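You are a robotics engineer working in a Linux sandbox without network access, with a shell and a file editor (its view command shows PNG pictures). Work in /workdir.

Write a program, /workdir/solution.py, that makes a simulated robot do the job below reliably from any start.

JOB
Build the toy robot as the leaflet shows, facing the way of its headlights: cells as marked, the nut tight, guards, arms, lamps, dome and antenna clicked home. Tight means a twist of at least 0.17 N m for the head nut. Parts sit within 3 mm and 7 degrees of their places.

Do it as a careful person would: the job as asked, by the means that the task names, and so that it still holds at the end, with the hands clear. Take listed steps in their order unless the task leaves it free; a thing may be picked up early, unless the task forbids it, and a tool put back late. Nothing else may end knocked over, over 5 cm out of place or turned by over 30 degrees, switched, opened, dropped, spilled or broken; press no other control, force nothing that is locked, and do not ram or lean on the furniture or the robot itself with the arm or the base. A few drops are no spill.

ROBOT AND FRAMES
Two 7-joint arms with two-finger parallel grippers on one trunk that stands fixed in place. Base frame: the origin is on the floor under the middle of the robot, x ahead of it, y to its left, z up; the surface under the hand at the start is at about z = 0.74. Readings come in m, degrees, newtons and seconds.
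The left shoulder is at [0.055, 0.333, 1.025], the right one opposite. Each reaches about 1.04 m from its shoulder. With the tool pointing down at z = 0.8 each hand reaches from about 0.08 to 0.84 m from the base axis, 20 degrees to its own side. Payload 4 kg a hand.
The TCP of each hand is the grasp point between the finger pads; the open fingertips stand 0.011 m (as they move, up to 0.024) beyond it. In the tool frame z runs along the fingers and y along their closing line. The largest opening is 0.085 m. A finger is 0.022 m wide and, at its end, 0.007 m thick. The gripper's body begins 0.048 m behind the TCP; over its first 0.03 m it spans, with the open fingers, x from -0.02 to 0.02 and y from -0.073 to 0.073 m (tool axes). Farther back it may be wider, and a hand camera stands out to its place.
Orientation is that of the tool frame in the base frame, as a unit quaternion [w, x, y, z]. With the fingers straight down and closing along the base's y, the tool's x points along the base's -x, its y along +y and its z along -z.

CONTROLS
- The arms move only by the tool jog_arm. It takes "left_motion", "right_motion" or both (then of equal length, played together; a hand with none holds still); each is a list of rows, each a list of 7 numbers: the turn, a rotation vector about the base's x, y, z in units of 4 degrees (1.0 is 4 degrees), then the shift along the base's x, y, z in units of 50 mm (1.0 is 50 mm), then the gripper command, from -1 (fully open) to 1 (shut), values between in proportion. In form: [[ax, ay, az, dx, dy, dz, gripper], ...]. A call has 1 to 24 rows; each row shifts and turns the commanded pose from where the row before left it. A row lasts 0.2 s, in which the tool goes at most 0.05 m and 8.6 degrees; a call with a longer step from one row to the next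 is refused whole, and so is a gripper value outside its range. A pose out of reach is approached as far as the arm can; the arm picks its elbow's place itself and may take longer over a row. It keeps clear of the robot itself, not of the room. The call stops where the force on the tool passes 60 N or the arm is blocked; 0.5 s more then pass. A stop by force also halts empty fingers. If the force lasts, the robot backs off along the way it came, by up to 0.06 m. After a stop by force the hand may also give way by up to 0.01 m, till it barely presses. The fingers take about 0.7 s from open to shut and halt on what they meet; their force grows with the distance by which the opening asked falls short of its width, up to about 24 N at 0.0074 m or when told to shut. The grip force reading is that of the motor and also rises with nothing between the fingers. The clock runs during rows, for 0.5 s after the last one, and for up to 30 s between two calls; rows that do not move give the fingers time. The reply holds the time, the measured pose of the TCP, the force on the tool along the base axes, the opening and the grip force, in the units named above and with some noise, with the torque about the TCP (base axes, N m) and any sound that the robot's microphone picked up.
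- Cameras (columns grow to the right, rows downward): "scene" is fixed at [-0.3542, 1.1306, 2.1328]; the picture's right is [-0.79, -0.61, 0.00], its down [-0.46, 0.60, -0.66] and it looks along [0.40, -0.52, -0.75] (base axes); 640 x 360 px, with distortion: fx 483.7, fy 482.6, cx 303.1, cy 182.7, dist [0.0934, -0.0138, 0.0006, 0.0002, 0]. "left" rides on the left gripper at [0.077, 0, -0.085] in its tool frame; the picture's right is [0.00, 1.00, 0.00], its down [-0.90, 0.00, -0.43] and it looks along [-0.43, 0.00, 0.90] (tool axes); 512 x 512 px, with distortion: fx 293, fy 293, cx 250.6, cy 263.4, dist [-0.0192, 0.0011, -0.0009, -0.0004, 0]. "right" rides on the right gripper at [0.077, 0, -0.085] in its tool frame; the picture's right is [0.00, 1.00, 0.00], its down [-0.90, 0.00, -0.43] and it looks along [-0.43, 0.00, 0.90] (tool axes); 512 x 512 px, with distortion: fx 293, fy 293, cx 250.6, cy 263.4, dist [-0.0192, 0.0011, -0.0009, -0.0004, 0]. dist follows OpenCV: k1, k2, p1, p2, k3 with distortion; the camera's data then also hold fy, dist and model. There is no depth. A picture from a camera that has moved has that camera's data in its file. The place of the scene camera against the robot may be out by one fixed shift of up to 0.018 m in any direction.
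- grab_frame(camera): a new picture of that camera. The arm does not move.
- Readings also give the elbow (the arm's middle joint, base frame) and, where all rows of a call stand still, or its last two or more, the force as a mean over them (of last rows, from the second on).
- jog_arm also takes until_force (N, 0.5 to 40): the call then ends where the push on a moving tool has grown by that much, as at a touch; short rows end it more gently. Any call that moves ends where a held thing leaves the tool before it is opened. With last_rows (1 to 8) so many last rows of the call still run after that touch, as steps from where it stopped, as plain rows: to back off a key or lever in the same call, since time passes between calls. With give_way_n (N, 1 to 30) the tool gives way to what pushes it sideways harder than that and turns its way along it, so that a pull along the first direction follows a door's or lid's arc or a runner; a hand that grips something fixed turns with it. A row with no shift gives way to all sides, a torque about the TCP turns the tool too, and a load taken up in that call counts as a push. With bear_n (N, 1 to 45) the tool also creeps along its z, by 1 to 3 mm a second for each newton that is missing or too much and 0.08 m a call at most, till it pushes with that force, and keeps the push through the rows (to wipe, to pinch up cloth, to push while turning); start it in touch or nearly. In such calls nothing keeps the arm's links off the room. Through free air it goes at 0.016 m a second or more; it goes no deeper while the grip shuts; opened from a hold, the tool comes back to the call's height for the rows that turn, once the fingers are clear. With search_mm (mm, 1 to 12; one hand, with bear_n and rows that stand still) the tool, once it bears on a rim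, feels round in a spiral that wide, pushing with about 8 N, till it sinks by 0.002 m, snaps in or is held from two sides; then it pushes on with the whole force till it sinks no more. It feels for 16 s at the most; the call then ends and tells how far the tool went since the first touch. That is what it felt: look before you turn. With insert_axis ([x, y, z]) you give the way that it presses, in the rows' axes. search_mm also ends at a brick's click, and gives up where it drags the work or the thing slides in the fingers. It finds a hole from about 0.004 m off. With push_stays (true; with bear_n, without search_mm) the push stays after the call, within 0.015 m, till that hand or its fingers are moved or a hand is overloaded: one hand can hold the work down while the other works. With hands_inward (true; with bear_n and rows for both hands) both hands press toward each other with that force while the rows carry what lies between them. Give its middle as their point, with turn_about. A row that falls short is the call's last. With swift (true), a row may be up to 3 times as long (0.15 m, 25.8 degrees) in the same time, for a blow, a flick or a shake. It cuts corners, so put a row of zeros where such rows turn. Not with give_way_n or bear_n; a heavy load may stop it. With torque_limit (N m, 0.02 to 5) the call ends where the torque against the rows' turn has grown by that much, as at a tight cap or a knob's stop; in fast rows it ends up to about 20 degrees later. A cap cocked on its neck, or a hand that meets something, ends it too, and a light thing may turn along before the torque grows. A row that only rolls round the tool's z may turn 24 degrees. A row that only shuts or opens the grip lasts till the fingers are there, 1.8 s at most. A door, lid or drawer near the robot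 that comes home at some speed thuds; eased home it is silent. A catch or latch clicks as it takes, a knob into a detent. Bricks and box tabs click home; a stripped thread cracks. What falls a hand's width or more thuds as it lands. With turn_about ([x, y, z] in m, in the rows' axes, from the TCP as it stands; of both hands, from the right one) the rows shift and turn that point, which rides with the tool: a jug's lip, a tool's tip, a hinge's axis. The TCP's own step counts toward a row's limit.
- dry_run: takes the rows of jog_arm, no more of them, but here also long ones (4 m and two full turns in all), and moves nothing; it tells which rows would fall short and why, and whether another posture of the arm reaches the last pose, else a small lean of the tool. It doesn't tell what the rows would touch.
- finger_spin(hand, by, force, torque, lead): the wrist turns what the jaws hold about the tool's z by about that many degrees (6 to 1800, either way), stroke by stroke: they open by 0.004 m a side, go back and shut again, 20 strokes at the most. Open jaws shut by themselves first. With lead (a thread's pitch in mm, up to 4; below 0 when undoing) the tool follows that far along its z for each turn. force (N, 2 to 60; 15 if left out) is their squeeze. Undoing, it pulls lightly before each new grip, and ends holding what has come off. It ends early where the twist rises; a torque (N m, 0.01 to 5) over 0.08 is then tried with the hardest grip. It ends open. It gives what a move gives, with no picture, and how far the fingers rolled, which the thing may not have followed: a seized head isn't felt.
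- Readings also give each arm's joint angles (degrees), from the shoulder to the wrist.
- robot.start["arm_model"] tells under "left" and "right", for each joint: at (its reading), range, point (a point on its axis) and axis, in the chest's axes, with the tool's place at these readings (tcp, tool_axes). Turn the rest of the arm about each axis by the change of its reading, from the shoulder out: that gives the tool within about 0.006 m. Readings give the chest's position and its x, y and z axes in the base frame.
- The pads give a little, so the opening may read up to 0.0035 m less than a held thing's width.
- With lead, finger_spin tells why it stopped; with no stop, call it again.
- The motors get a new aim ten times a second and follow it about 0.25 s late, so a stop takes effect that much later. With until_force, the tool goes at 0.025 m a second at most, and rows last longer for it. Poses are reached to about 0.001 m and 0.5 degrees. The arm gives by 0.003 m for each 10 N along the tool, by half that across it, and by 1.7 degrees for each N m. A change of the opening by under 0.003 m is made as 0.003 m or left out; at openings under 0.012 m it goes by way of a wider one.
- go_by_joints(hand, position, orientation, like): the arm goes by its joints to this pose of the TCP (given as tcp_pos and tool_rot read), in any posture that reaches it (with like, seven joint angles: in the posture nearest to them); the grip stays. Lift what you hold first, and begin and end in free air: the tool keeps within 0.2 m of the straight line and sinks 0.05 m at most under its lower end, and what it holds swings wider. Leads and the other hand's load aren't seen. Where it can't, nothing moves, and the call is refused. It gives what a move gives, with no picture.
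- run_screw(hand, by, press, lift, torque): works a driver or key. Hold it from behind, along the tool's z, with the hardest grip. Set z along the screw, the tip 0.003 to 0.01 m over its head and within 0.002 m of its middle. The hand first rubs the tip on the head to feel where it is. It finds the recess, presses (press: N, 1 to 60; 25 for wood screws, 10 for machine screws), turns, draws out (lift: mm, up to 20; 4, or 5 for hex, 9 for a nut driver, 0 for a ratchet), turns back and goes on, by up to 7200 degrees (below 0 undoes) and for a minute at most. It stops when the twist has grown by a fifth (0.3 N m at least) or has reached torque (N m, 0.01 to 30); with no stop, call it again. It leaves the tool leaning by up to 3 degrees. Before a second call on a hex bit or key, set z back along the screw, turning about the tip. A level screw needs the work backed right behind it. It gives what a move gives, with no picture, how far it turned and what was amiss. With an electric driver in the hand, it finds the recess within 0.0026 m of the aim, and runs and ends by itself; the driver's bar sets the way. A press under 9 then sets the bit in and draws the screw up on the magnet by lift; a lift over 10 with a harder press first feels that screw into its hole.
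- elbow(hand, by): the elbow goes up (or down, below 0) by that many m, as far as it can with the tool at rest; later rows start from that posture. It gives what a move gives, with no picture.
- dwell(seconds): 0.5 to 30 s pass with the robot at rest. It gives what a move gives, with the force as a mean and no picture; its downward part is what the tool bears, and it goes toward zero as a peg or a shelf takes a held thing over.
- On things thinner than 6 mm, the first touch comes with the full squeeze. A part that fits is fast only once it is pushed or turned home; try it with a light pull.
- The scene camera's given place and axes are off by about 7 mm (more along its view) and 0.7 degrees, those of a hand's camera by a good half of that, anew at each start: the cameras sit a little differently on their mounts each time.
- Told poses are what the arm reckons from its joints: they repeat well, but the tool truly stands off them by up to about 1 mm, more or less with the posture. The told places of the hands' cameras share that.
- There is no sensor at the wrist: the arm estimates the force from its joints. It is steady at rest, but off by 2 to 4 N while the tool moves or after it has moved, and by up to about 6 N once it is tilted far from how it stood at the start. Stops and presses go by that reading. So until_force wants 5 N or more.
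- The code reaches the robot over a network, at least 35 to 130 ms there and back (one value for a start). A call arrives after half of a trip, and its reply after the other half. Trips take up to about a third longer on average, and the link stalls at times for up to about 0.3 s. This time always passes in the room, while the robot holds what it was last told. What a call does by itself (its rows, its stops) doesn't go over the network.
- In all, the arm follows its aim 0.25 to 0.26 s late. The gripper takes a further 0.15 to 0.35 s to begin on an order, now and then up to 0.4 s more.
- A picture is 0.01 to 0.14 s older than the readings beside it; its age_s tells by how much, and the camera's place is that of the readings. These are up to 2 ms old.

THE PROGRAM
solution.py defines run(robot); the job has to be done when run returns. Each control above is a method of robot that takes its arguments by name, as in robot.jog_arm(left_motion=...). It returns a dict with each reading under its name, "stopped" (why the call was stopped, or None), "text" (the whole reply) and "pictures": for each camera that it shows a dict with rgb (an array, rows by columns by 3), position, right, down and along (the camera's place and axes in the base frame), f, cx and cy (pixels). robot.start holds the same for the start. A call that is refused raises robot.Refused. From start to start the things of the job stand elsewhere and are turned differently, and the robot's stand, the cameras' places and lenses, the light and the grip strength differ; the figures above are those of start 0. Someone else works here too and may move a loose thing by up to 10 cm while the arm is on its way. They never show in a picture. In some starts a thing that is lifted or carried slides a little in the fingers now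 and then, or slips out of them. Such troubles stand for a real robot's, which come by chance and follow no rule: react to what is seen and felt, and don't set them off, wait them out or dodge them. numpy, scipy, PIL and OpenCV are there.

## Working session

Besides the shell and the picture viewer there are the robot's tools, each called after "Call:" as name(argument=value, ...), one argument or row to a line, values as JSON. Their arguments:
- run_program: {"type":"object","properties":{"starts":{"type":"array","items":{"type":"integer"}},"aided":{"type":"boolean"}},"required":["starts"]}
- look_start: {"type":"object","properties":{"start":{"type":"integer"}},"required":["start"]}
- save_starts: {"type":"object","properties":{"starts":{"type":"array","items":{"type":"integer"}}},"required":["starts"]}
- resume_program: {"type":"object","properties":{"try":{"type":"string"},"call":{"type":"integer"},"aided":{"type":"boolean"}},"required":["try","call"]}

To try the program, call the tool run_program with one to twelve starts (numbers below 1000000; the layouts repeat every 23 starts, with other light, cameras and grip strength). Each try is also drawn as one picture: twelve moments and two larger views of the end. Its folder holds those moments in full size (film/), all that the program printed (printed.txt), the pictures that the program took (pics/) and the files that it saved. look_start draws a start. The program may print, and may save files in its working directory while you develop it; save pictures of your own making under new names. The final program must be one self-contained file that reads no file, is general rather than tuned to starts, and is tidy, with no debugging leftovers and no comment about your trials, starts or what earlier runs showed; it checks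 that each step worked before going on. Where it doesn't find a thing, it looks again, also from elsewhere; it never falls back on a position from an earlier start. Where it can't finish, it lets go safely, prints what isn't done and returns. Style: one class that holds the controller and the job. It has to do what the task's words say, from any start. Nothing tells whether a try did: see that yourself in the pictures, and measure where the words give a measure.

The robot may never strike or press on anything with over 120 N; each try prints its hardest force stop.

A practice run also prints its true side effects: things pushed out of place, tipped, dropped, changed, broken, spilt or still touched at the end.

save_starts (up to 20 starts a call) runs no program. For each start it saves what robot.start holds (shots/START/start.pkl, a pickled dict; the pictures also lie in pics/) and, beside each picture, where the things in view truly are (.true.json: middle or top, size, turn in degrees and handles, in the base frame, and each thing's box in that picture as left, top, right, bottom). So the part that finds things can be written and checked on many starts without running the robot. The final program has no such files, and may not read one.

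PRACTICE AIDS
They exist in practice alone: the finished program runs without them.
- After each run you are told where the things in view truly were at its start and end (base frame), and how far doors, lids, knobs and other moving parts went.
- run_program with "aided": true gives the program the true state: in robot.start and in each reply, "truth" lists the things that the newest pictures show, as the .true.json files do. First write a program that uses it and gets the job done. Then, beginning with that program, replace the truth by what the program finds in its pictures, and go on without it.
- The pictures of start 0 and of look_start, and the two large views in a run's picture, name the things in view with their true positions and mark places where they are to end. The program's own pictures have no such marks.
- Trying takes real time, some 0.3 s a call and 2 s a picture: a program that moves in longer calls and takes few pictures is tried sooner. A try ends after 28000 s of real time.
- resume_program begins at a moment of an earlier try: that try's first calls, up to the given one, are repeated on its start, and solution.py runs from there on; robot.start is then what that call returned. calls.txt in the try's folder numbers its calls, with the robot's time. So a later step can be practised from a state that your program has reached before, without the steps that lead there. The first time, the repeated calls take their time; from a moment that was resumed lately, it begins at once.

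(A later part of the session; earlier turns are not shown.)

```bash
cd /workdir/src; cat g_fit.py h_find.py
```

```text
# ---------------------------------------------------------------- fitting shapes to edges

PLAY = np.array([1, 1, 1, 2, 2, 2])  # a camera's shift (m) and turn (rad) for each metre of its slack


def bystanders(view, shape, T, bodies):
    """Those of the bodies, and the fingers, that may hide a shape or lie right behind it."""
    eye = view.camera[:3, 3]
    centre = moved(T, shape.centre) - eye
    spread = lambda radius, to: np.degrees(np.arcsin(min(1.0, radius / np.linalg.norm(to))))
    near = []
    for other, place in list(bodies) + [(view.fingers, view.tool)]:
        to = moved(place, other.centre) - eye
        if other is not shape or place is not T:
            if angle(centre, to) < spread(shape.radius, centre) + spread(other.radius, to):
                near.append((other, place))
    return near


def edge_places(view, edge, pixels, reach):
    """Where the picture has an edge across from each outline point, and how far to trust it."""
    steps = np.arange(-reach - 2.5, reach + 2.6, 0.5)
    along = edge.normal[:, ::-1] * (1, -1)
    grid = pixels[:, None] + steps[:, None] * edge.normal[:, None]
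    profile = sum(cv2.remap(view.image, (grid + k * along[:, None]).astype(np.float32), None, cv2.INTER_CUBIC,
                            borderMode=cv2.BORDER_REPLICATE).astype(np.float32) for k in (-1, 0, 1)) / 3
    slope = np.linalg.norm(profile[:, 6:-2] - profile[:, 2:-6], axis=2) / 2
    low, here, high = slope[:, :-2], slope[:, 1:-1], slope[:, 2:]
    first, second = (colour_index(view, side) for side in (profile[:, :-10], profile[:, 10:]))
    a, b = edge.materials[:, :1], edge.materials[:, 1:]
    suits = COLOUR_FITS[first, a] * COLOUR_FITS[second, b]
    suits = suits * np.where(a == b, 0.5, 1 - 0.8 * np.maximum(COLOUR_FITS[first, b] * (b > 0), COLOUR_FITS[second, a] * (a > 0)))
    merit = (here >= low) & (here >= high)
    merit = merit * here ** 2 / (here ** 2 + 36) * (0.05 + suits)
    rows = np.arange(len(pixels))
    best = rows, np.argmax(merit * here ** 0.25 * np.exp(-0.5 * (steps[5:-5] / reach) ** 2), axis=1)
    shifts = steps[5:-5][best[1]] + 0.25 * (low - high)[best] / np.minimum((low - 2 * here + high)[best], -1e-6)
    return pixels + np.clip(shifts, -reach - 1, reach + 1)[:, None] * edge.normal, np.minimum(1.0, 2.5 * merit[best])


def sighting(view, shape, T, bodies, reach):
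    """The outline of a shape in a view, matched to the picture's edges."""
    size = view.focal[0] * shape.radius / np.linalg.norm(moved(T, shape.centre) - view.camera[:3, 3])
    edge = outline(view, shape, T, bystanders(view, shape, T, bodies), np.clip(size / 25, 1.2, 3.5))
    if edge is not None:
        edge.found, edge.trust = edge_places(view, edge, project(view, moved(T, edge.points))[0], reach)
    return edge


def misses(view, edge, T):
    """By how many pixels the picture's edges lie off an outline, and how that changes with the pose of the shape,
    with the play of the camera, and with a swelling of the shape."""
    world = moved(T, edge.points)
    pixels, depth = project(view, world)
    slope = np.c_[edge.normal * view.focal, -np.sum(edge.normal * (pixels - view.centre), axis=1)]
    slope = slope / depth[:, None] @ view.camera[:3, :3].T
    camera = np.c_[slope, np.cross(world - view.camera[:3, 3], slope)] * view.slack * PLAY
    swelling = 0.2 * np.diff(np.int8(edge.materials == 0), axis=1)
    miss = np.sum((edge.found - pixels) * edge.normal, axis=1) - swelling[:, 0] * view.play[6]
    return miss, np.c_[slope, np.cross(world - T[:3, 3], slope), camera, swelling]


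def evidence(view, edge, T, reach):
    """Normal equations for nudging T, and the change of the view's play that goes with a nudge."""
    miss, J = misses(view, edge, T)
    weight = edge.trust * np.where(edge.plain, 1.0, 0.4) / (1 + (miss / (0.2 + 0.3 * reach)) ** 2) ** 2
    weight = weight / (0.4 ** 2 * (1 + weight.sum() / 120))
    H, b = J.T @ (J * weight[:, None]), J.T @ (weight * miss)
    coupled = np.linalg.solve(H[6:, 6:] + np.eye(7), np.c_[H[6:, :6], b[6:] - view.play])
    return H[:6, :6] - H[:6, 6:] @ coupled[:, :6], b[:6] - H[:6, 6:] @ coupled[:, 6], coupled


def support(view, edge, T):
    """The log odds that the picture shows an outline; how many of its points show, and how many should."""
    miss = misses(view, edge, T)[0]
    crease = edge.materials[:, 0] == edge.materials[:, 1]
    faint = np.where(crease | ~edge.plain, 0.6, 0.2)
    odds = np.log(faint + (1 - faint) * edge.trust * 5 * np.exp(-0.5 * (miss / 0.6) ** 2))
    weight = np.where(crease, 0.3, 1.0)
    return (odds.sum() * edge.spacing / 2.5 - view.play @ view.play / 2,
            weight @ (np.minimum(1, 2 * edge.trust) * (np.abs(miss) < 1.2)), weight.sum())


def certainty(metres, degrees, frame=None, lever=np.zeros(3)):
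    """The information matrix of spreads along, and about, the axes of a frame at the end of a lever."""
    spread = np.r_[np.broadcast_to(metres, 3), np.radians(np.broadcast_to(degrees, 3))]
    carried = np.eye(6)
    carried[:3, 3:] = np.cross(np.eye(3), lever).T
    carried = carried if frame is None else np.kron(np.eye(2), frame[:3, :3].T) @ carried
    return carried.T @ np.diag(spread ** -2.0) @ carried


def fit(shape, guess, prior, views, bodies, reaches=(5, 3, 2, 1.5), start=None):
    """The pose near the guess that suits the views, with their support and the share of its outline that they match.
    It comes with copies of the views whose cameras have taken up their slack."""
    T, views = guess if start is None else start, [Record(**vars(view)) for view in views]
    for reach in reaches:
        edges = [(view, edge) for view in views if (edge := sighting(view, shape, T, bodies, reach)) is not None]
        for _ in range(3):
            terms = [evidence(view, edge, T, reach) for view, edge in edges]
            H = prior + sum(term[0] for term in terms)
            step = np.linalg.solve(H, prior @ offset(guess, T) + sum(term[1] for term in terms))
            T = nudged(T, step)
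            for (view, _), (_, _, coupled) in zip(edges, terms):
                change = coupled @ np.r_[-step, 1]
                view.play, view.camera = view.play + change, nudged(view.camera, -change[:6] * view.slack * PLAY)
    odds, shown, seen = sum((np.array(support(view, edge, T)) for view, edge in edges), np.zeros(3))
    return Record(T=T, information=H, views=views, support=odds, seen=seen, match=shown / max(seen, 1))


def clearly_best(first, others, margin):
    """The first fit, unless another matches better by a margin."""
    return max([first] + [other for other in others if other.match > first.match + margin], key=lambda found: found.match)


def calibrate(views, landmarks, reaches):
    """Corrects the views and the landmarks: for each hand, its camera's mount and the bias of its readings."""
    hands = {hand: 12 * i for i, hand in enumerate(HANDS)}
    first = 12 * len(HANDS)
    prior = linalg.block_diag(*[certainty(4 * MM, 0.6), certainty(0.6 * MM, 1e-3)] * len(HANDS), *[m.prior for m in landmarks])
    guesses = [mark.T for mark in landmarks]
    mounts = {view.hand: inverse(view.tool) @ view.camera for view in views}
    biases = {view.hand: nudged(np.eye(4), offset(view.tool, view.told)) for view in views}
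    for reach in reaches:
        bodies = [(mark.shape, mark.T) for mark in landmarks]
        pairs = [(view, k, sighting(view, *body, bodies, reach)) for view in views for k, body in enumerate(bodies)]
        pairs += [(view, None, sighting(view, view.fingers, view.tool, [], reach)) for view in views]
        for _ in range(3):
            H, b = prior, prior @ np.concatenate(
                [np.r_[offset(MOUNT, mounts[hand]), offset(np.eye(4), biases[hand])] for hand in HANDS]
                + [offset(guess, mark.T) for guess, mark in zip(guesses, landmarks)])
            for view, k, edge in pairs:
                if edge is None:
                    continue
                T = view.tool if k is None else landmarks[k].T
                more_H, more_b, _ = evidence(view, edge, T, reach)
                link, carried = np.zeros((6, len(b))), np.eye(6)
                carried[:3, 3:] = np.cross(T[:3, 3] - view.camera[:3, 3], np.eye(3))
                link[:, hands[view.hand]:][:, :6] = -carried @ np.kron(np.eye(2), view.tool[:3, :3])
                if k is not None:
                    link[:3, hands[view.hand] + 6:][:, :3] = -np.eye(3)
                    link[:, first + 6 * k:][:, :6] = np.eye(6)
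                H, b = H + link.T @ more_H @ link, b + link.T @ more_b
            steps = iter(np.linalg.solve(H, b).reshape(-1, 6))
            for hand in HANDS:
                mounts[hand], biases[hand] = nudged(mounts[hand], next(steps)), nudged(biases[hand], next(steps))
            for mark in landmarks:
                mark.T = nudged(mark.T, next(steps))
            for view in views:
                view.tool = shift(biases[view.hand][:3, 3]) @ view.told
                view.camera = view.tool @ mounts[view.hand]
    return mounts, {hand: bias[:3, 3] for hand, bias in biases.items()}


# ---------------------------------------------------------------- finding things on the bench

SIDES = [np.eye(4), turn(0, 90), turn(0, -90), turn(1, 90), turn(1, -90), turn(0, 180)]
ROUND = 24


def come_to_rest(shape, side):
    """The orientation into which a shape falls from one of its sides."""
    tips = turn(2, np.arange(0, 360, 30)) @ turn(1, 1) @ turn(2, -np.arange(0, 360, 30))
    for _ in range(40):
        tries = np.r_[[side], tips @ side]
        side = tries[np.argmin(np.max(tries[:, 2, :3] @ (shape.middle - shape.corners).T, axis=1) + 3e-5 * (np.arange(13) > 0))]
    return side


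def kind_of(name, key, spins, common, rare, count=1, reversible=False):
    """A part's telling material, how many turns about z leave it the same, which of the SIDES it often lies on and
    which after a fall, and whether it is the same upside down."""
    shape = SHAPES[name]
    rests = [come_to_rest(shape, SIDES[int(k)]) for k in common + rare]
    return Record(name=name, shape=shape, key=MATERIAL[key], spins=spins, count=count, sides=rests, common=rests[:len(common)] or rests,
                  reversal=shift(2 * shape.centre[2] * UP) @ SIDES[5] if reversible else np.eye(4))


KINDS = {row[0]: kind_of(*row) for row in (
    ("base", "grey", 1, "0", ""), ("torso", "blue", 1, "0", "135"), ("cover", "blue", 2, "0", "135"), ("head", "grey", 1, "0", "35"),
    ("guard", "red", 2, "0", "15", 2), ("panel", "cream", 1, "", "4"), ("antenna", "red", ROUND, "", "1"),
    ("waist ring", "black", ROUND, "0", "1", 1, True), ("arm", "black", 1, "012", "35", 2), ("cell", "navy", ROUND, "01", "5", 2),
    ("dome", "orange", ROUND, "0", "15"), ("backpack", "gold", 1, "0134", ""), ("neck ring", "brass", ROUND, "0", "1", 1, True),
    ("nut", "brass", ROUND, "015", ""), ("claw", "red", 1, "0", "134", 2, True),
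    ("green lamp", "green", ROUND, "01", ""), ("red lamp", "red", ROUND, "01", ""))}
# Turns that leave a part's outline the same, but not its face.
TWINS = {**dict.fromkeys(("base", "torso", "head", "panel"), turn(2, 180)), "backpack": shift(0, 0, 0.05) @ turn(0, 180)}
HOMES = {"panel": shift(np.r_[PANEL_SLOT, 0] * MM) @ turn(2, 180), "antenna": shift(np.r_[ANTENNA_BLOCK, 0] * MM)}
BENCH = np.array([(-0.183, -0.61), (0.34, 0.58)])


def lookup(view, points, table):
    """The entries of a picture-sized table under world points; zero out of view."""
    pixels, depth = project(view, points)
    pixels[depth < 0.02] = -9
    return cv2.remap(table, np.clip(pixels, -9, 999).astype(np.float32), None, cv2.INTER_NEAREST)


def uncovered(view, bodies):
    """The pixels that show neither the fingers nor one of the bodies."""
    size = view.image.shape[1::-1]
    free = render(view, list(bodies) + [(view.fingers, view.tool)], np.r_[0, 0, size], 2).face < 0
    return cv2.erode(cv2.resize(free.astype(np.float32), size, interpolation=cv2.INTER_NEAREST), np.ones((3, 3)))


def on_bench(view, mat):
    """The pixels that look at the part of the table where things may lie."""
    size = view.image.shape[1::-1]
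    pixels = np.stack(np.meshgrid(np.arange(1.5, size[0], 4), np.arange(1.5, size[1], 4)), axis=-1)
    local = moved(inverse(mat), at_height(view, pixels, TABLE_TOP))[..., :2]
    return cv2.resize(np.float32(np.all((local > BENCH[0]) & (local < BENCH[1]), axis=-1)), size)


def best_border(views, places, inside, outside):
    """The place that has wood on the outside of a border and none on its inside."""
    score = np.zeros(len(places))
    for view in views:
        wood = (cv2.blur(COLOUR_FITS[view.tones, MATERIAL["wood"]], (3, 3)) + 1) * uncovered(view, [])
        for k in range(0, len(places), 4000):
            within, beyond = (lookup(view, moved(places[k:k + 4000], side), wood) for side in (inside, outside))
            score[k:k + 4000] += np.sum((beyond - within) * (within * beyond > 0), axis=1)
    return places[np.argmax(score)]


def grid_of(xs, ys, z, yaws):
    x, y, yaw = np.reshape(np.meshgrid(xs, ys, yaws), (3, -1))
    places = turn(2, yaw)
    places[:, :3, 3] = np.c_[x, y, np.full(len(x), z)]
    return places


def border(half_x, half_y, count):
    """Points along a rectangle's four sides."""
    corners = oblong(half_x, half_y)
    points = np.linspace(corners, np.roll(corners, -1, axis=0), count + 2)[1:-1].reshape(-1, 2)
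    return np.c_[points, np.zeros(len(points))] * MM


def find_mat(views):
    places = grid_of(np.arange(0.3, 0.68, 0.008), np.arange(-0.14, 0.26, 0.008), MAT_TOP, (-3, -1.5, 0, 1.5, 3))
    guess = best_border(views, places, border(131, 421, 12), border(149, 439, 12))
    return fit(MAT, guess, certainty((0.01, 0.01, 1e-4), (0.02, 0.02, 2)), views, [], (8, 4, 2))


def find_leaflet(views, mat):
    card = turn(1, -65) @ shift(0.15, 0, 0)
    inside, outside = (moved(card, border(150 + d, 220 + d, 8)) for d in (-12, 12))
    places = mat @ grid_of(np.arange(0.1, 0.46, 0.012), np.arange(-0.5, 0.5, 0.012), TABLE_TOP - MAT_TOP, np.arange(-42, 43, 4))
    guess = best_border(views, places, inside, outside)
    return fit(LEAFLET, guess, certainty((0.01, 0.01, 0.001), (0.1, 0.1, 3)), views, [], (8, 5, 3))


def floor_under(mat, points):
    local = moved(inverse(mat), points)
    return np.where(np.all(np.abs(local[..., :2]) < np.multiply(MAT_HALF, MM), axis=-1), MAT_TOP, TABLE_TOP)


def standing(shape, orientation, spot):
    """A shape in the given orientation with its middle over a spot and its lowest point on it."""
    R = orientation[:3, :3]
    return pose(spot - np.r_[(R @ shape.middle)[:2], np.min(shape.corners @ R[2])], R)


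def settled(shape, T, mat):
    """The pose in which a part comes to rest below T, and how sure that makes it; over the mat's edge it tips."""
    middle = moved(T, shape.middle)
    local = moved(inverse(mat), middle)
    beyond = np.abs(local[:2]) - np.multiply(MAT_HALF, MM)
    edge = mat @ turn(2, 90 * np.argmax(beyond) + 180 * (local[np.argmax(beyond)] < 0))
    tips = np.arange(0, 33, 2) if -2 * MM < beyond.max() < shape.radius else np.zeros(1)
    tipped = shift(middle) @ edge @ turn(1, tips) @ inverse(edge)
    tipped[:, :3, 3] = middle
    tipped = tipped @ shift(-middle) @ T
    points = moved(tipped, shape.cloud)
    lift = np.max(floor_under(mat, points) - points[..., 2], axis=1)
    best = np.argmin(lift + 1e-5 * tips)
    level = np.ptp(floor_under(mat, points[best] + 2 * MM * np.sign(points[best] - middle))) == 0
    prior = certainty((0.01, 0.01, 3e-4), (1.0, 1.0, 20)) if level else certainty((0.01, 0.01, 0.003), (4, 10, 20), edge)
    return shift(0, 0, lift[best]) @ tipped[best], prior


def hot_spots(kind, views, mat):
    """Places on the bench that show a part's telling colour, the likeliest first."""
    shape, step = kind.shape, 4 * MM
    x, y = np.meshgrid(*[np.arange(*ends, step) for ends in BENCH.T])
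    points = moved(mat, np.stack([x, y, np.full(x.shape, min(abs(shape.middle[2]), 0.03) + 2 * MM)], axis=-1))
    heat = sum(lookup(v, points, np.maximum(COLOUR_ODDS[v.tones, kind.key] - 1, 0) * v.free) for v in views)
    heat = heat / np.maximum(sum(lookup(v, points, v.free) for v in views), 1)
    size = min(shape.radius, 0.06) / step
    heat = cv2.GaussianBlur(heat, (0, 0), 0.45 * size)
    peaks = (heat == ndimage.maximum_filter(heat, int(1.5 * size))) & (heat > 0.08 * heat.max() + 0.01)
    return points[peaks][np.argsort(-heat[peaks])]


def guesses_at(kind, spot, views, mat, sides):
    """A part on each side and in each heading, slid about a spot to where its colours suit best; best first."""
    shape = kind.shape
    size = min(shape.radius, 0.075)
    scale, half, slide = size / 15, 22, 12
    offsets = np.moveaxis(np.mgrid[-half - slide:half + slide + 1, -half - slide:half + slide + 1], 0, -1)
    points = spot + scale * np.stack([offsets[..., 1], -offsets[..., 0], 0 * offsets[..., 0]], axis=-1)
    merit = lambda v: lookup(v, points[half:-half, half:-half], v.free).mean() / np.linalg.norm(v.camera[:3, 3] - spot) ** 2
    layers = []
    for view in sorted(views, key=merit)[-2:]:
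        eye = view.camera[:3, 3]
        overhead = Record(camera=pose(eye, turn(0, 180)), focal=np.full(2, (eye[2] - spot[2]) / scale),
                          centre=half + (eye - spot)[:2] * (1, -1) / scale)
        odds = {m: lookup(view, points, COLOUR_ODDS[view.tones, m] * view.free) for m in np.unique(shape.materials)}
        layers.append((overhead, odds))
    guesses = []
    for side in sides:
        for yaw in np.arange(0, 360 / (kind.spins if abs(side[2, 2]) > 0.9 else 1), 15):
            T = standing(shape, turn(2, yaw) @ side, np.r_[spot[:2], floor_under(mat, spot)])
            score = 0
            for overhead, odds in layers:
                drawn = render(overhead, [(shape, T)], np.array([0, 0, 2 * half + 1, 2 * half + 1]))
                materials = drawn.materials[drawn.face]
                score = score + sum(cv2.matchTemplate(odds[m], np.float32(materials == m), cv2.TM_CCORR) for m in odds)
            row, column = np.unravel_index(np.argmax(score), score.shape)
            guesses.append((score.max(), shift((column - slide) * scale, (slide - row) * scale, 0) @ T))
    return [T for _, T in sorted(guesses, key=lambda guess: -guess[0])]


def difference(kind, A, B):
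    """The angle between two poses of a part, where turns that leave it the same don't count."""
    spins = kind.spins
    if spins == ROUND:
        return angle(A[:3, 2], B[:3, 2])
    return min(apart(A @ turn(2, 360 * k / spins), B)[1] for k in range(spins))


def contrast(views, shape, T, rivals, bodies):
    """The colour evidence for and against a shape at T, from the pixels that would differ with the rivals in its stead."""
    gains = [np.zeros(0)]
    for view in views:
        box = window(view, shape, T, 4)
        if box is not None:
            others = bystanders(view, shape, T, bodies) + [(view.fingers, view.tool)]
            this, that = (drawn.materials[drawn.face] for drawn in (render(view, some + others, box) for some in ([(shape, T)], rivals)))
            patch = np.s_[box[1]:box[3], box[0]:box[2]]
            differ = ndimage.binary_erosion(this != that, np.ones((2, 2))) & (view.image[patch].max(2) < 250)
            fits = COLOUR_FITS[view.tones[patch][differ]]
            fits[:, MATERIAL["other"]] = np.maximum(fits[:, MATERIAL["mat"]], fits[:, MATERIAL["wood"]])
            gains.append(fits[np.arange(len(fits)), this[differ]] - fits[np.arange(len(fits)), that[differ]])
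    gains = np.concatenate(gains)
    return gains[gains > 0].sum(), -gains[gains < 0].sum()


def judged(shape, guess, prior, views, bodies, reaches=(7, 4, 2.5, 1.5), start=None):
    """A fit with its colour evidence, its score in log odds, and its merit, which is near 1 for a true find."""
    found = fit(shape, guess, prior, views, bodies, reaches, start)
    pro, contra = contrast(found.views, shape, found.T, [], bodies)
    strayed = offset(found.T, guess)
    found.share, found.evidence = (pro + 1) / (pro + contra + 2), pro + contra
    found.score = found.support + 0.15 * (pro - contra) - strayed @ prior @ strayed / 2
    found.merit = (found.match + found.share) / 1.2 - 0.5
    return found


def lead_of(best, rivals):
    """How far a score is ahead of its rivals, in units of what chance makes of it; it is plain beyond 1."""
    return (best.score - max(rival.score for rival in rivals)) / np.sqrt(2 * abs(best.score) + 20)


def socket_proof(T, views):
    """Evidence that the backpack's socket, a dark spot, is at the end where T has it."""
    total = 0.0
    for view, (sign, end) in itertools.product(views, ((1, T), (-1, T @ TWINS["backpack"]))):
        spots = moved(end, np.c_[np.r_[circle(1.5, 6), np.zeros((1, 2)), circle(6.5, 8)], np.full(15, 50)] * MM)
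        to_eye = view.camera[:3, 3] - spots[6]
        size = view.focal[0] * 6.4 * MM * (end[:3, 2] @ to_eye) / (to_eye @ to_eye)
        grey = lookup(view, spots[None], np.float32(view.image.sum(2)) * view.free)[0]
        if size > 2 and grey.min() > 0:
            total += sign * np.clip(0.78 - grey[:7].min() / np.median(grey[7:]), -0.2, 0.3) * (size - 2) * 2
    return total


def twin_proof(kind, T, views, bodies):
    """Evidence that a part is as at T, not as its twin; it is plain beyond 1 or -1."""
    if kind.name == "backpack":
        return socket_proof(T, views)
    return np.subtract(*contrast(views, kind.shape, T, [(kind.shape, T @ TWINS[kind.name])], bodies)) / 150


def identify(kind, spot, views, bodies, mat, sides, known=()):
    """The pose at a spot that the views bear out best, with its lead; their free pixels must be marked."""
    twin = TWINS.get(kind.name, kind.reversal)
    differs = lambda A, B: min(difference(kind, A, B), difference(kind, A @ twin, B)) > 30
    judge = lambda T: judged(kind.shape, *settled(kind.shape, T, mat), views, bodies)
    guesses, rivals = guesses_at(kind, spot, views, mat, sides), []
    for k, T in enumerate(guesses):
        new_side = all(angle(T[2, :3], other[2, :3]) > 30 for other in rivals)
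        if all(differs(T, other) for other in rivals) and (new_side or len(rivals) < 4 and k < 40):
            rivals.append(T)
    fits = [judge(T) for T in [*known, *rivals]]
    best = max(fits, key=lambda found: found.score)
    pivot = shift(moved(best.T, kind.shape.centre))
    fits += [judge(pivot @ turn(2, yaw) @ inverse(pivot) @ best.T) for yaw in (0, -12, 12, 180)]
    best = max(fits, key=lambda found: found.score)
    lead = lead_of(best, [Record(score=0)] + [found for found in fits if differs(found.T, best.T)])
    if kind.name in TWINS:
        proof = twin_proof(kind, best.T, best.views, bodies)
        best, lead = judge(best.T @ twin) if proof < 0 else best, min(lead, abs(proof))
    elif best.T[2, 2] < -0.5:
        best.T = best.T @ twin
    best.lead = lead
    return best


def in_fingers(shape, hold, width, view, bodies, doubt):
    """The pose of a held part that a view bears out best; in doubt, or if it fits poorly, it may have slid or swung."""
    local = moved(inverse(hold), shape.cloud)
    outside = np.maximum(np.abs(local[:, ::2] - (0, finger_tip(width) - 18 * MM)) - (11 * MM, 18 * MM), 0).sum(1)
    gap = outside - np.abs(local[:, 1])
    pivot = view.tool @ shift(local[gap < gap.min() + 1.5 * MM].mean(0) * (1, 0, 1))
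    guess = view.tool @ inverse(hold)
    prior = lambda slid, swung: certainty((slid, 0.00025, slid), (1, swung, 1), view.tool, pivot[:3, 3] - guess[:3, 3])
    best = judged(shape, guess, prior(0.0012, 3), [view], bodies)
    for swings, good in (((0, -8, 8, -18, 18), 1.2 if doubt else 0.95), ((-30, 30, -45, 45, -62, 62, -80, 80), 0.75)):
        if best.merit < good:
            starts = [pivot @ shift(x * MM, 0, z * MM) @ turn(1, swing) @ inverse(pivot) @ guess
                      for swing in swings for x, z in ((0, 0), (-4, 0), (4, 0), (0, -4), (0, 4), (0, 9))]
            other = max((judged(shape, guess, prior(0.004, 20), [view], bodies, start=T) for T in starts), key=lambda found: found.score)
            if lead_of(other, [best]) > 0.6:
                best = other
    return best


def mark_free(views, bodies, mat):
    for view in views:
        view.free = uncovered(view, bodies) * on_bench(view, mat)


def search(kind, views, bodies, mat, sides):
    """The best find of a part anywhere on the bench, among what the bodies leave uncovered."""
    mark_free(views, bodies, mat)
    best = Record(merit=0, lead=0)
    for spot in hot_spots(kind, views, mat)[:5]:
        if best.merit < 0.85:
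            best = max(best, identify(kind, spot, views, bodies, mat, sides), key=lambda found: found.merit)
    return best
```

```bash
cd /workdir/src; cat i_room.py
```

```text
# ---------------------------------------------------------------- room for the arms

HOVER = 0.018
RELIEF_STEP, RELIEF_LOW, RELIEF_SIZE = 1.5 * MM, np.array([-0.05, -0.8]), (760, 1150)
MARGINS = ((1.5, 0.8), (4.5, 1.8), (9.0, 2.5), (18.0, 6.0))
FINGER_FINES, BODY_FINES = (np.inf, 0.7, 0.2, 0.0), (np.inf, np.inf, 0.8, 0.3)
PARKS = {"left": pose((0.40, 0.57, 1.09), downward(-150)), "right": pose((0.44, -0.30, 1.09), downward(180))}
VIAS = np.array([pose((x, y, z), downward(180)) for x in (0.3, 0.42, 0.56) for y in np.arange(-0.25, 0.56, 0.16) for z in (0.96, 1.1)])


def relief_cells(points):
    cells = ((points[..., :2] - RELIEF_LOW.astype(np.float32)) / RELIEF_STEP + 0.5).astype(np.int32)
    return np.ravel_multi_index((cells[..., 0], cells[..., 1]), RELIEF_SIZE, mode="clip")


def room_round(mat, bodies, joints, floor):
    """The height of all that stands about, once for each margin (sideways, upwards) of the hand and once for the
    arm's links; the places of the two arms; and the floor under which a hand doesn't travel."""
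    heights = np.full(RELIEF_SIZE, TABLE_TOP, np.float32)
    pixels = lambda corners: np.int32((moved(mat, np.c_[corners, np.zeros(4)])[:, 1::-1] - RELIEF_LOW[::-1]) / RELIEF_STEP + 0.5)
    wall = oblong(1.5, 0.5) - (0, 0.5 - BENCH[0, 1])
    cv2.fillConvexPoly(heights, pixels(oblong(*MAT_HALF) * MM), MAT_TOP)
    cv2.fillConvexPoly(heights, pixels(wall), 2.0)
    points = np.concatenate([moved(T, shape.cloud) for shape, T in bodies])
    np.maximum.at(heights.reshape(-1), relief_cells(points), points[:, 2].astype(np.float32))
    disc = lambda radius: cv2.getStructuringElement(cv2.MORPH_ELLIPSE, (2 * round(radius * MM / RELIEF_STEP) + 1,) * 2)
    links = cv2.fillConvexPoly(cv2.dilate(heights, np.ones_like(disc(55))) + 0.055, pixels(wall + (0, 0.11)), 2.0)
    return Record(layers=[cv2.dilate(heights, disc(sideways)) + upwards * MM for sideways, upwards in MARGINS], links=links,
                  floor=floor, arms={hand: skeleton(hand, joints[hand])[0] for hand in HANDS})


def strain(room, hand, joints):
    """How awkward postures are; infinite where the arm may not go."""
    points = skeleton(hand, np.nan_to_num(joints))
    spare = np.minimum(joints - JOINT_LOW, JOINT_HIGH - joints) - (0, 0, 0, 3, 0, 0, 0)
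    allowed = (spare.min(1) > 2) & (points[:, 2, 1] < 0.62) & (points[:, 2, 2] > 1.12) & (points[:, 5, 0] > 0.17)
    allowed &= np.all(points[:, :5, 2] > room.links.take(relief_cells(points[:, :5])), axis=1)
    allowed &= cdist(points.reshape(-1, 3), room.arms[OTHER[hand]]).reshape(len(points), -1).min(1) > 0.16
    cramped = np.sum(np.maximum(1 - spare / (30, 30, 30, 20, 30, 18, 40), 0) ** 2, axis=1)
    return np.where(allowed, cramped + 3 * np.maximum(1 - np.abs(joints[:, 5]) / 30, 0) ** 2, np.inf)


def reach_cost(room, hand, tools):
    return strain(room, hand, postures(hand, tools))


def hand_boxes(narrow, wide):
    """Boxes (x, y, z ranges in mm, the side of +y) that hold the fingers, and the rest, between two openings."""
    near, far, tip = narrow / MM / 2, wide / MM / 2, finger_tip(narrow) / MM
    fingers = [((-11, 11), (near, far + 6.7), (tip - 37.5, tip)), ((-9, 9), (far + 6, far + 13), (tip - 38, tip - 6))]
    body = [((-19, 19), (near, far + 18), (tip - 60, tip - 38)), ((-14, 14), (far + 18, far + 31), (-60, tip - 44)),
            ((-20, 20), (0, 40), (-98, -48)), ((-14, 14), (40, max(62, far + 31)), (-95, -57)),
            ((-37, 37), (0, 30), (-180, -95)), ((-55, -37), (0, 15), (-120, -79)), ((37, 97), (0, 15), (-115, -80)),
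            ((0, 80), (0, 47), (-158, -135)), ((-44, 44), (0, 44), (-350, -180))]
    return np.array(fingers), np.array(body)


def box_points(boxes, spacings):
    """Points all over the boxes and their mirror images."""
    points = []
    for box, spacing in zip(boxes, spacings):
        grid = np.stack(np.meshgrid(*[np.linspace(*ends, int(np.ptp(ends) / spacing) + 2) for ends in box]), -1).reshape(-1, 3)
        points.append(grid[np.any((grid[..., None] == box) & (box != 0), axis=(1, 2))])
    points = np.concatenate(points)
    return np.float32(np.r_[points, points * (1, -1, 1)] * MM)


@functools.cache
def hand_probes(narrow, wide):
    """Point sets of the hand with their fines; the first sets are few, to refuse most poses quickly."""
    fingers, body = hand_boxes(narrow, wide)
    fingers, body = box_points(fingers, (6, 8)), box_points(body, (13, 14, 14, 14, 16, 14, 14, 18, 32))
    return [(fingers[::7], FINGER_FINES[:1]), (body[::11], BODY_FINES[:2]), (fingers, FINGER_FINES), (body, BODY_FINES)]


def hand_points(*widths):
    """Points of the hand for the openings that span the given ones."""
    return np.concatenate([points for points, _ in hand_probes(round(min(widths), 3), round(max(widths), 3))[2:]])


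def crowding(room, probes, tools):
    """The fines for tool poses that come near to something; infinite where they touch it."""
    cost = np.zeros(len(tools))
    for points, fines in probes:
        alive = np.flatnonzero(np.isfinite(cost))
        for chunk in np.array_split(alive, 1 + len(alive) * len(points) // 200000):
            world = moved(np.float32(tools[chunk]), points)
            cells = relief_cells(world)
            for heights, fine in zip(room.layers, fines):
                cost[chunk] += np.where(np.any(world[..., 2] < heights.take(cells), axis=1), fine, 0)
    return cost


def unobstructed(room, points, tools):
    """Whether points that ride with the tool keep a wide margin at each of its poses, and stay over the floor."""
    world = moved(np.float32(tools), np.float32(points))
    return np.all(world[..., 2] > np.maximum(room.layers[-1].take(relief_cells(world)), room.floor) + 6 * MM, axis=1)


def exits(room, hand, tool, points, widest):
    """Poses in the open that lie in a straight line from a tool pose, with their costs; the cheapest first."""
    directions = [UP, -tool[:3, 2]] + [slope(yaw, descent) for yaw in range(0, 360, 45) for descent in (-55, -15)]
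    lengths = np.arange(25) * 0.01
    options = []
    for k, direction in enumerate(directions):
        line = np.array([shift(length * direction) @ tool for length in lengths])
        cost = np.cumsum(crowding(room, [(points, (4, 0.4, 0.05))], line) + 0.03) + 0.2 * (k > 0)
        reach = reach_cost(room, hand, line)
        cost += np.where(lengths > 0, reach, min(reach[0], 2)) + np.cumsum(np.isinf(reach)) * 0.3
        free = np.flatnonzero(unobstructed(room, widest, line) & np.isfinite(cost) & (lengths >= 0.04 * (k > 0)))
        options += [(cost[i], line[i]) for i in free[:1 if k else None:5]]
    return sorted(options, key=lambda option: option[0])[:8]


def route(room, hand, joints, start, goal, loads):
    """Legs of tool poses: out into the open, across, and in to the goal; None if there is no way. The loads are
    the points that ride with the tool on these three stretches."""
    outs, backs = exits(room, hand, start, *loads[:2]), exits(room, hand, goal, loads[2], loads[1])
    if not outs or not backs or np.isinf(reach_cost(room, hand, goal)[0]):
        return None
    vias = postures(hand, VIAS)
    vias[:, 6] = (joints[6] + postures(hand, goal)[0, 6]) / 2
    vias = vias[np.isfinite(strain(room, hand, vias))]
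    nodes = np.nan_to_num(np.r_[[follow(hand, joints, between(start, tool, 0.03))[-1] for _, tool in outs],
                                postures(hand, [tool for _, tool in backs]), vias[unobstructed(room, loads[1], forward(hand, vias)[0])]])
    places = forward(hand, nodes)[0][:, :3, 3]
    weights = cdist(places, places) + cdist(nodes, nodes, "chebyshev") / 300 + 0.2
    tolls = np.add.outer([cost for cost, _ in outs], [cost for cost, _ in backs])

    @functools.cache
    def leg(first, last):
        tools = sweep(hand, nodes[first], nodes[last])
        if unobstructed(room, loads[1][::2], tools).all():
            track = follow(hand, nodes[first], tools)
            if np.isfinite(strain(room, hand, track)[min(4, len(track) - 1):]).all() and np.abs(track[-1] - nodes[last]).max() < 100:
                return list(tools)
        weights[first, last] = np.inf
        return None

    for _ in range(400):
        lengths, before = dijkstra(weights, indices=range(len(outs)), return_predecessors=True)
        totals = lengths[:, len(outs):len(outs) + len(backs)] + tolls
        if np.isinf(totals.min()):
            break
        out, back = np.unravel_index(np.argmin(totals), totals.shape)
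        chain = [len(outs) + back]
        while chain[0] != out:
            chain.insert(0, before[out, chain[0]])
        legs = [leg(first, last) for first, last in zip(chain, chain[1:])]
        if all(legs):
            return [between(start, outs[out][1], 0.014), *legs, between(backs[back][1], goal, 0.012)]
    return None


def viewpoints(room, hand, point, distance, directions):
    """Tool poses that show a point from a distance, and what they cost; best when seen along one of the directions."""
    tools = downward(*np.reshape(np.meshgrid(np.arange(0, 360, 15), (0, 12, 24, 36)), (2, -1)))
    sights = (tools @ turn(1, 8) @ MOUNT)[:, :3, 2]
    tools[:, :3, 3] = point - distance * sights - tools[:, :3, :3] @ MOUNT[:3, 3]
    astray = angle(sights[:, None], np.reshape(directions, (-1, 3))).min(1)
    return tools, np.where(unobstructed(room, hand_points(0.085), tools), reach_cost(room, hand, tools) + (astray / 20) ** 2, np.inf)


# ---------------------------------------------------------------- ways to hold a part

def pinch(axis, width, spans, cost=0.0, middle=0.0):
    """Pads that close along an axis on a patch, given by its ranges (mm) along the two other axes."""
    ranges = [*spans[:axis], (middle, middle), *spans[axis:]]
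    patch = np.stack(np.meshgrid(*[np.linspace(*ends, int(np.ptp(ends) / 2) + 1) for ends in ranges]), -1).reshape(-1, 3)
    frame = shift(patch.mean(0) * MM) @ (turn(2, 90), np.eye(4), turn(0, 90))[axis]
    return Record(frame=frame, width=width * MM, patch=moved(inverse(frame), patch * MM), cost=cost)


def rolled(grip, degrees, width, cost):
    """A pinch turned about the part's x axis."""
    return Record(frame=grip.frame @ turn(0, degrees), width=width * MM, patch=grip.patch, cost=cost)


ROUGH = 1.5  # the cost of a pinch that is only good for moving a part on the mat
BELLOWS, FLANKS = pinch(1, 16.9, ((13, 52), (10.6, 10.6))), pinch(1, 23, ((-26, 26), (0, 13)))
LAMP = [pinch(1, 14.4, ((0, 0), (0, 12))), pinch(2, 19.3, ((-4, 4), (-4, 4)), ROUGH, 9.65)]
PINCHES = {
    "guard": [FLANKS, pinch(2, 13, ((-24, 24), (-11, 11)), ROUGH, 6.5)] + [rolled(FLANKS, a, 25.9, ROUGH) for a in (-20, 20)],
    "cell": [pinch(2, 50, ((-9, 9), (-9, 9))), pinch(1, 25.6, ((0, 0), (-23, 23)), ROUGH)],
    "cover": [pinch(0, 66, ((-38, 38), (0, 21))), pinch(2, 34, ((-14, 14), (-14, 14)), ROUGH, 17)],
    "waist ring": [pinch(1, 45.5, ((0, 0), (0, 18))), pinch(2, 17.8, ((-16, 16), (-16, 16)), ROUGH, 8.9)],
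    "torso": [pinch(0, 46, ((-34, 34), (51, 68))), pinch(2, 68, ((-22, 22), (-36, 36)), ROUGH, 34)],
    "backpack": [pinch(1, 36, ((-6, 6), (0, 50))), pinch(0, 29, ((-14, 14), (0, 50)), ROUGH, 4.5)],
    "panel": [pinch(0, 4, ((-26, 26), (30, 54))), pinch(1, 52, ((-2, 2), (20, 54)), ROUGH)],
    "neck ring": [pinch(1, 33.4, ((0, 0), (0, 12))), pinch(2, 12, ((-12, 12), (-12, 12)), ROUGH, 6)],
    "head": [pinch(0, 46, ((-22, 22), (0, 38))), pinch(2, 43.8, ((-12, 12), (-12, 12)), ROUGH, 21.9)],
    "nut": [pinch(1, 24.6, ((0, 0), (4, 17))), pinch(2, 17.3, ((-6, 6), (-6, 6)), ROUGH, 8.65)],
    "arm": [BELLOWS, pinch(1, 17.8, ((54, 73), (1, 10)), 0.8)] + [rolled(BELLOWS, a, 16.9, 1.2) for a in (-90, -68, -45, -22, 22, 45, 68)],
    "claw": [pinch(1, 18, ((-9, 6), (0, 12))), pinch(1, 32, ((22, 22), (0, 12)), ROUGH), pinch(2, 12, ((-9, 30), (-9, 9)), ROUGH, 6)],
    "antenna": [pinch(1, 13.5, ((0, 0), (12, 28))), pinch(1, 10, ((0, 0), (85, 89)), 0.8)],
    "dome": [pinch(1, 41.6, ((0, 0), (0, 21)))],
    "green lamp": LAMP, "red lamp": LAMP}


def openings(width):
    """A roomy and a tight opening of the fingers round a part."""
    return min(width + 11 * MM, 0.085), max(width + 5.5 * MM, 13 * MM)


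@functools.cache
def holds(name, index):
    """Tool poses in a part's frame for one of its pinches, and their costs."""
    grip, shape = PINCHES[name][index], SHAPES[name]
    tip = finger_tip(grip.width)
    fingers, body = hand_boxes(grip.width + 0.6 * MM, grip.width + 2 * MM)
    boxes = np.r_[fingers + [(-1.5, 1.5), (0, 0), (0, 1.5)], body[:7] + [(-4, 4), (-3, 4), (-4, 4)]] * MM
    cloud = shape.cloud[::1 + len(shape.cloud) // 1200]
    tools, costs = [], []
    pitches, flips = range(0, 360, 9), (0, 180)
    if KINDS[name].spins == ROUND:
        pitches, flips = ((0, 7.5), flips) if abs(grip.frame[2, 1]) > 0.5 else (pitches, (0,))
    for pitch, flip in itertools.product(pitches, flips):
        spun = turn(1, pitch) @ turn(2, flip)
        patch = moved(spun.T, grip.patch)[:, ::2]
        step = max(2 * MM, np.ptp(patch[:, 0]) / 14)
        across = step * np.arange(np.ceil((patch[:, 0].min() - 6 * MM) / step), (patch[:, 0].max() + 6 * MM) / step)
        deep = np.arange(patch[:, 1].min() + 3.2 * MM, min(patch[:, 1].max() + 5 * MM, patch[:, 1].min() + 45 * MM), 1.5 * MM)
        tips = np.stack(np.meshgrid(across, deep), -1).reshape(-1, 2)
        inside = np.abs(patch - tips[:, None] + (0, 18.75 * MM))
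        cover = np.clip(np.min((11 * MM, 18.75 * MM) - inside, axis=2) / (3.5 * MM), 0, 1)
        size = cover.sum(1) * (2 if np.ptp(grip.patch, axis=0)[::2].min() < 5 * MM else 0.3)
        tips, cover, size = tips[size > 3], cover[size > 3], size[size > 3]
        centre = cover @ patch / cover.sum(1, keepdims=True)
        lever = np.linalg.norm(centre - moved(inverse(grip.frame @ spun), shape.middle)[::2], axis=1)
        cost = grip.cost + 8 / size + lever / (40 * MM) + (np.abs(centre[:, 0] - tips[:, 0]) / (9 * MM)) ** 2
        if name == "arm":
            cost += 2 * (inverse(grip.frame @ spun)[0, 3] < tips[:, 0])  # the fingers would hide its socket
        local = moved(inverse(grip.frame @ spun), cloud)
        places = np.c_[tips[:, 0], np.zeros(len(tips)), tips[:, 1] - tip]
        for box in boxes:
            points = local[(np.abs(local[:, 1]) > box[1, 0]) & (np.abs(local[:, 1]) < box[1, 1])]
            x, z = (points[:, k] - places[:, k:k + 1] for k in (0, 2))
            cost[np.any((x > box[0, 0]) & (x < box[0, 1]) & (z > box[2, 0]) & (z < box[2, 1]), axis=1)] = np.inf
        tools += [grip.frame @ spun @ shift(place) for place in places[cost < 4.5]]
        costs += list(cost[cost < 4.5])
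    return np.reshape(tools, (-1, 4, 4)), np.array(costs)


def alike(kind, T):
    """The poses in which a part looks as it does at T; a round one has one with a level y axis."""
    spins = kind.spins
    start = np.degrees(np.arctan2(T[2, 1], T[2, 0])) if spins == ROUND and abs(T[2, 2]) < 0.998 else 0
    return T @ turn(2, start + np.arange(spins) * 360 / spins)


def nearest_alike(kind, T, reference):
    """Of the poses in which a part looks as it does at T, the one nearest to a reference."""
    roll, pitch = heading(inverse(T) @ reference), 360 / kind.spins
    return T @ turn(2, roll if kind.spins == ROUND else pitch * round(roll / pitch))


def backed_off(tool, distance):
    """The tool moved along the direction nearest to up in which open fingers slide off what they held."""
    along = UP - 0.15 * tool[:3, 2] * (abs(tool[2, 1]) > 0.7)
    return shift(distance * unit(along - tool[:3, 1] * (along @ tool[:3, 1]))) @ tool


def lean_cost(up_in_tool):
    lean = np.degrees(np.arccos(np.clip(-up_in_tool, -1, 1)))
    return np.where(lean < 93, 0.35 * np.minimum(lean / 30, (lean / 30) ** 2), np.inf)


def station_costs(room, tools, width, opening, rise):
    """For each hand, the cost of standing at each tool pose and of coming down to it from a height."""
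    flat = tools.reshape(-1, 4, 4)
    cost = lean_cost(flat[:, 2, 2])
    alive = np.flatnonzero(np.isfinite(cost))
    cost[alive] += crowding(room, hand_probes(width, opening), flat[alive])
    alive = np.flatnonzero(np.isfinite(cost))
    costs = np.full((len(HANDS), len(flat)), np.inf)
    for k, hand in enumerate(HANDS if len(alive) else ()):
        costs[k, alive] = cost[alive] + sum(reach_cost(room, hand, shift(up * UP) @ flat[alive]) for up in (0, rise))
    return costs.reshape((len(HANDS),) + tools.shape[:-2])


def best_move(part, room, T, goals, fines, rise, exact=False):
    """The cheapest way to take a part at T and leave it at one of the goals, which have fines. Holds like those
    that have failed on it cost more. An exact move needs a sure pinch, and one along its axis for the nut."""
    def costs_at(tools, width, rise):
        costs = station_costs(room, tools, width, openings(width)[1], rise)
        for hand, failed in part.shunned:
            costs[HANDS.index(hand)] += np.exp(-np.sum((tools[..., :3, :3] - failed[:3, :3]) ** 2, axis=(2, 3)) / 0.3)
        return costs

    kind, starts, best = part.kind, alike(part.kind, T), Record(cost=np.inf)
    for index, grip in enumerate(PINCHES[kind.name]):
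        if exact and grip.cost == ROUGH:
            break
        tools, costs = holds(kind.name, index)
        bound = costs + sum(lean_cost((tools[:, :3, 2] @ places[:, 2, :3].T).min(1)) for places in (starts, goals))
        if exact and kind.name == "nut":
            bound[(tools[:, 2, 2] > -0.999) | (np.abs(tools[:, 0, 3]) > 0.1 * MM)] = np.inf
        for batch in np.array_split(np.argsort(bound), 1 + len(bound) * len(goals) // 1500):
            batch = batch[bound[batch] < min(best.cost - 0.25, 99)]
            put = costs_at(goals @ tools[batch, None], grip.width, rise) + fines - fines.min()
            batch, put = batch[np.isfinite(put).any((0, 2))], put[:, np.isfinite(put).any((0, 2))]
            get = costs_at(starts @ tools[batch, None], grip.width, 0.06)
            total = costs[batch] + get.min(2) + put.min(2)
            if total.min(initial=np.inf) < best.cost:
                k, g = np.unravel_index(np.argmin(total), total.shape)
                best = Record(cost=total[k, g], hand=HANDS[k], width=grip.width, hold=tools[batch[g]],
                              start=starts[np.argmin(get[k, g])], goal=np.argmin(put[k, g]))
    best.cost += fines.min()
    if np.isfinite(best.cost):
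        best.goal, (roomy, tight) = goals[best.goal], openings(best.width)
        crowds = [crowding(room, hand_probes(best.width, w), (best.start @ best.hold)[None])[0] for w in (roomy, tight)]
        best.opening = roomy if crowds[0] <= crowds[1] + 0.3 else tight
    return best


def free_spot(room):
    """A roomy place on the mat that both hands reach well."""
    on_mat = cv2.distanceTransform(np.uint8(np.abs(room.layers[0] - MAT_TOP) < 3 * MM), cv2.DIST_L2, 3)[::4, ::4] * RELIEF_STEP
    space = cv2.distanceTransform(np.uint8(room.layers[0] < MAT_TOP + 3 * MM), cv2.DIST_L2, 3)[::4, ::4] * RELIEF_STEP
    xy = RELIEF_LOW + RELIEF_STEP * np.moveaxis(np.indices(RELIEF_SIZE)[:, ::4, ::4], 0, -1)
    merit = 3 * np.minimum(on_mat, 0.05) + np.minimum(space, 0.11) - 0.15 * np.linalg.norm(xy - (0.42, 0.05), axis=-1)
    return np.r_[xy[np.unravel_index(np.argmax(merit), merit.shape)], MAT_TOP]


def rights_itself(shape, rest, axis, degrees):
    """Whether a part that is tipped from a rest about one of its axes falls back into it."""
    R = (rest @ turn(axis, np.array([degrees, degrees + 6 * np.sign(degrees)])))[:, 2, :3]
    return np.diff(np.max(R @ (shape.middle - shape.corners).T, axis=1))[0] > 0


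def landings(kind, sides, spot, price):
    """Sets of poses in which a part may be let go to rest on one of the sides at a spot, and their fines, which
    include the price of that rest; level ones come first, then tipped ones."""
    for side in sides:
        count = 1 if kind.spins == ROUND and abs(side[2, 2]) > 0.5 else 6
        rests = [standing(kind.shape, turn(2, 360 * k / count) @ side, spot) for k in range(count)]
        rests = [(rest, fine) for rest, fine in zip(rests, map(price, rests)) if np.isfinite(fine)]
        for degrees in (0, 18, 30) if rests else ():
            tips = [turn(axis, a) for axis in (0, 1) for a in (-degrees, degrees) if rights_itself(kind.shape, side, axis, a)]
            options = [(shift(drop * UP) @ standing(kind.shape, variant @ tip, spot), fine + drop / (6 * MM))
                       for rest, fine in rests for variant in (alike(kind, rest)[::2] if kind.spins == ROUND else [rest])
                       for tip in (tips if degrees else [np.eye(4)]) for drop in (0, 3 * MM, 7 * MM)]
            if options:
                yield tuple(map(np.array, zip(*options)))


def side_of(T):
    """The side on which a part at T lies."""
    return min(SIDES, key=lambda side: angle(side[2, :3], T[2, :3]))


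def best_stopover(part, room, spot, direct, onward):
    """The cheapest way to set a part down at a spot, from where the onward cost is less than the direct one; if the
    part can't be stood upright, it is brought a step nearer to that."""
    kind, side = part.kind, side_of(part.T)
    if kind.name in HOMES:
        return Record(cost=np.inf)
    choices = [landings(kind, SIDES[:1], spot, lambda rest: cost if (cost := onward(rest)) < direct - 1.5 else np.inf)]
    if side is not SIDES[0] and np.isinf(direct):
        sides = SIDES[1:2] if kind.spins == ROUND else SIDES[1:5] if side is SIDES[5] else [side] + SIDES[1:5]
        choices.append(landings(kind, sides, spot, lambda rest: min(onward(rest), 8)))
    for goals, fines in itertools.chain(*choices):
        move = best_move(part, room, part.T, goals, fines, 0.06)
        if np.isfinite(move.cost):
            return move
    return Record(cost=np.inf)


def best_press(room, top):
    """The hand and the tool pose in which the shut fingers press best on the origin of a level frame, with their
    tip or with one of its long edges."""
    leans, slides = np.reshape(np.meshgrid((0, -15, 15, -28, 28, -36, 36, -45, 45), (0, -4, 4, -8, 8, -11, 11)), (2, -1))
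    contacts = [turn(0, lean) @ shift(slide * MM, -6 * MM * np.sign(lean), -finger_tip(0)) for lean, slide in zip(leans, slides)]
    tools = top @ downward(np.arange(0, 360, 15))[:, None] @ contacts
    costs = station_costs(room, shift(5 * MM * UP) @ tools, 0.0, 0.0, 0.04) + np.abs(leans) / 40 + (slides / 10) ** 2
    k, *best = np.unravel_index(np.argmin(costs), costs.shape)
    return Record(cost=costs.min(), hand=HANDS[k], tool=tools[tuple(best)])


# ---------------------------------------------------------------- the leaflet's steps

def leaflet_step(label, name, parent, place, depth, proud=2.5, click=None, drop=0, gate=0, tip=0):
    """A part's seat on its parent, how deep it goes in and how proud of the seat it may stop (mm); at what height to
    press for its click; how far it may fall into the seat; from how far aside it must come."""
    return Record(label=label, kind=KINDS[name], parent=parent, seat=shift(np.multiply(place, MM)) @ turn(1, tip), depth=depth * MM,
                  proud=proud * MM, click=click and click * MM, drops=np.unique(np.linspace(0, drop, 4)) * MM, gate=gate * MM)


STEPS = [
    leaflet_step("left guard", "guard", "base", (0, 57, 40), 8, 4, click=13),
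    leaflet_step("right guard", "guard", "base", (0, -57, 40), 8, 4, click=13),
    leaflet_step("right cell", "cell", "base", (0, -23, 41), 12, drop=6, tip=90),
    leaflet_step("left cell", "cell", "base", (0, 23, 41), 12, drop=6, tip=-90),
    leaflet_step("cover", "cover", "base", (0, 0, 40), 178),
    leaflet_step("waist ring", "waist ring", "base", (0, 0, 74), 144),
    leaflet_step("torso", "torso", "base", (0, 0, 92), 126, drop=9),
    leaflet_step("backpack", "backpack", "torso", (-42.5, 0, 12), 38),
    leaflet_step("panel", "panel", "torso", (25.5, 0, 12), 38, drop=20),
    leaflet_step("neck ring", "neck ring", "base", (0, 0, 160), 58),
    leaflet_step("head", "head", "base", (0, 0, 172), 46),
    leaflet_step("nut", "nut", "head", (0, 0, 38), 8, 9),
    leaflet_step("left arm", "arm", "torso", (0, 52, 44), 14, 8, click=22, gate=10),
    leaflet_step("right arm", "arm", "torso", (0, -52, 44), 14, 8, click=22, gate=-10),
    leaflet_step("left claw", "claw", "left arm", (64.7, 0, 10), 13),
    leaflet_step("right claw", "claw", "right arm", (64.7, 0, 10), 13),
    leaflet_step("green lamp", "green lamp", "head", (0, 37, 23.2), 8, 4.5, click=19.3),
    leaflet_step("red lamp", "red lamp", "head", (0, -37, 23.2), 8, 4.5, click=19.3),
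    leaflet_step("dome", "dome", "head", (0, 0, 38), 18, 5, click=34),
    leaflet_step("antenna", "antenna", "backpack", (0, 0, 37), 11.5, 5, click=93)]


def seats(step, parent):
    """The poses in which a part may be let go at its step, and their fines."""
    return (np.concatenate([shift(drop * UP) @ alike(step.kind, parent @ step.seat) for drop in step.drops]),
            np.repeat(step.drops, step.kind.spins) / (12 * MM))
```

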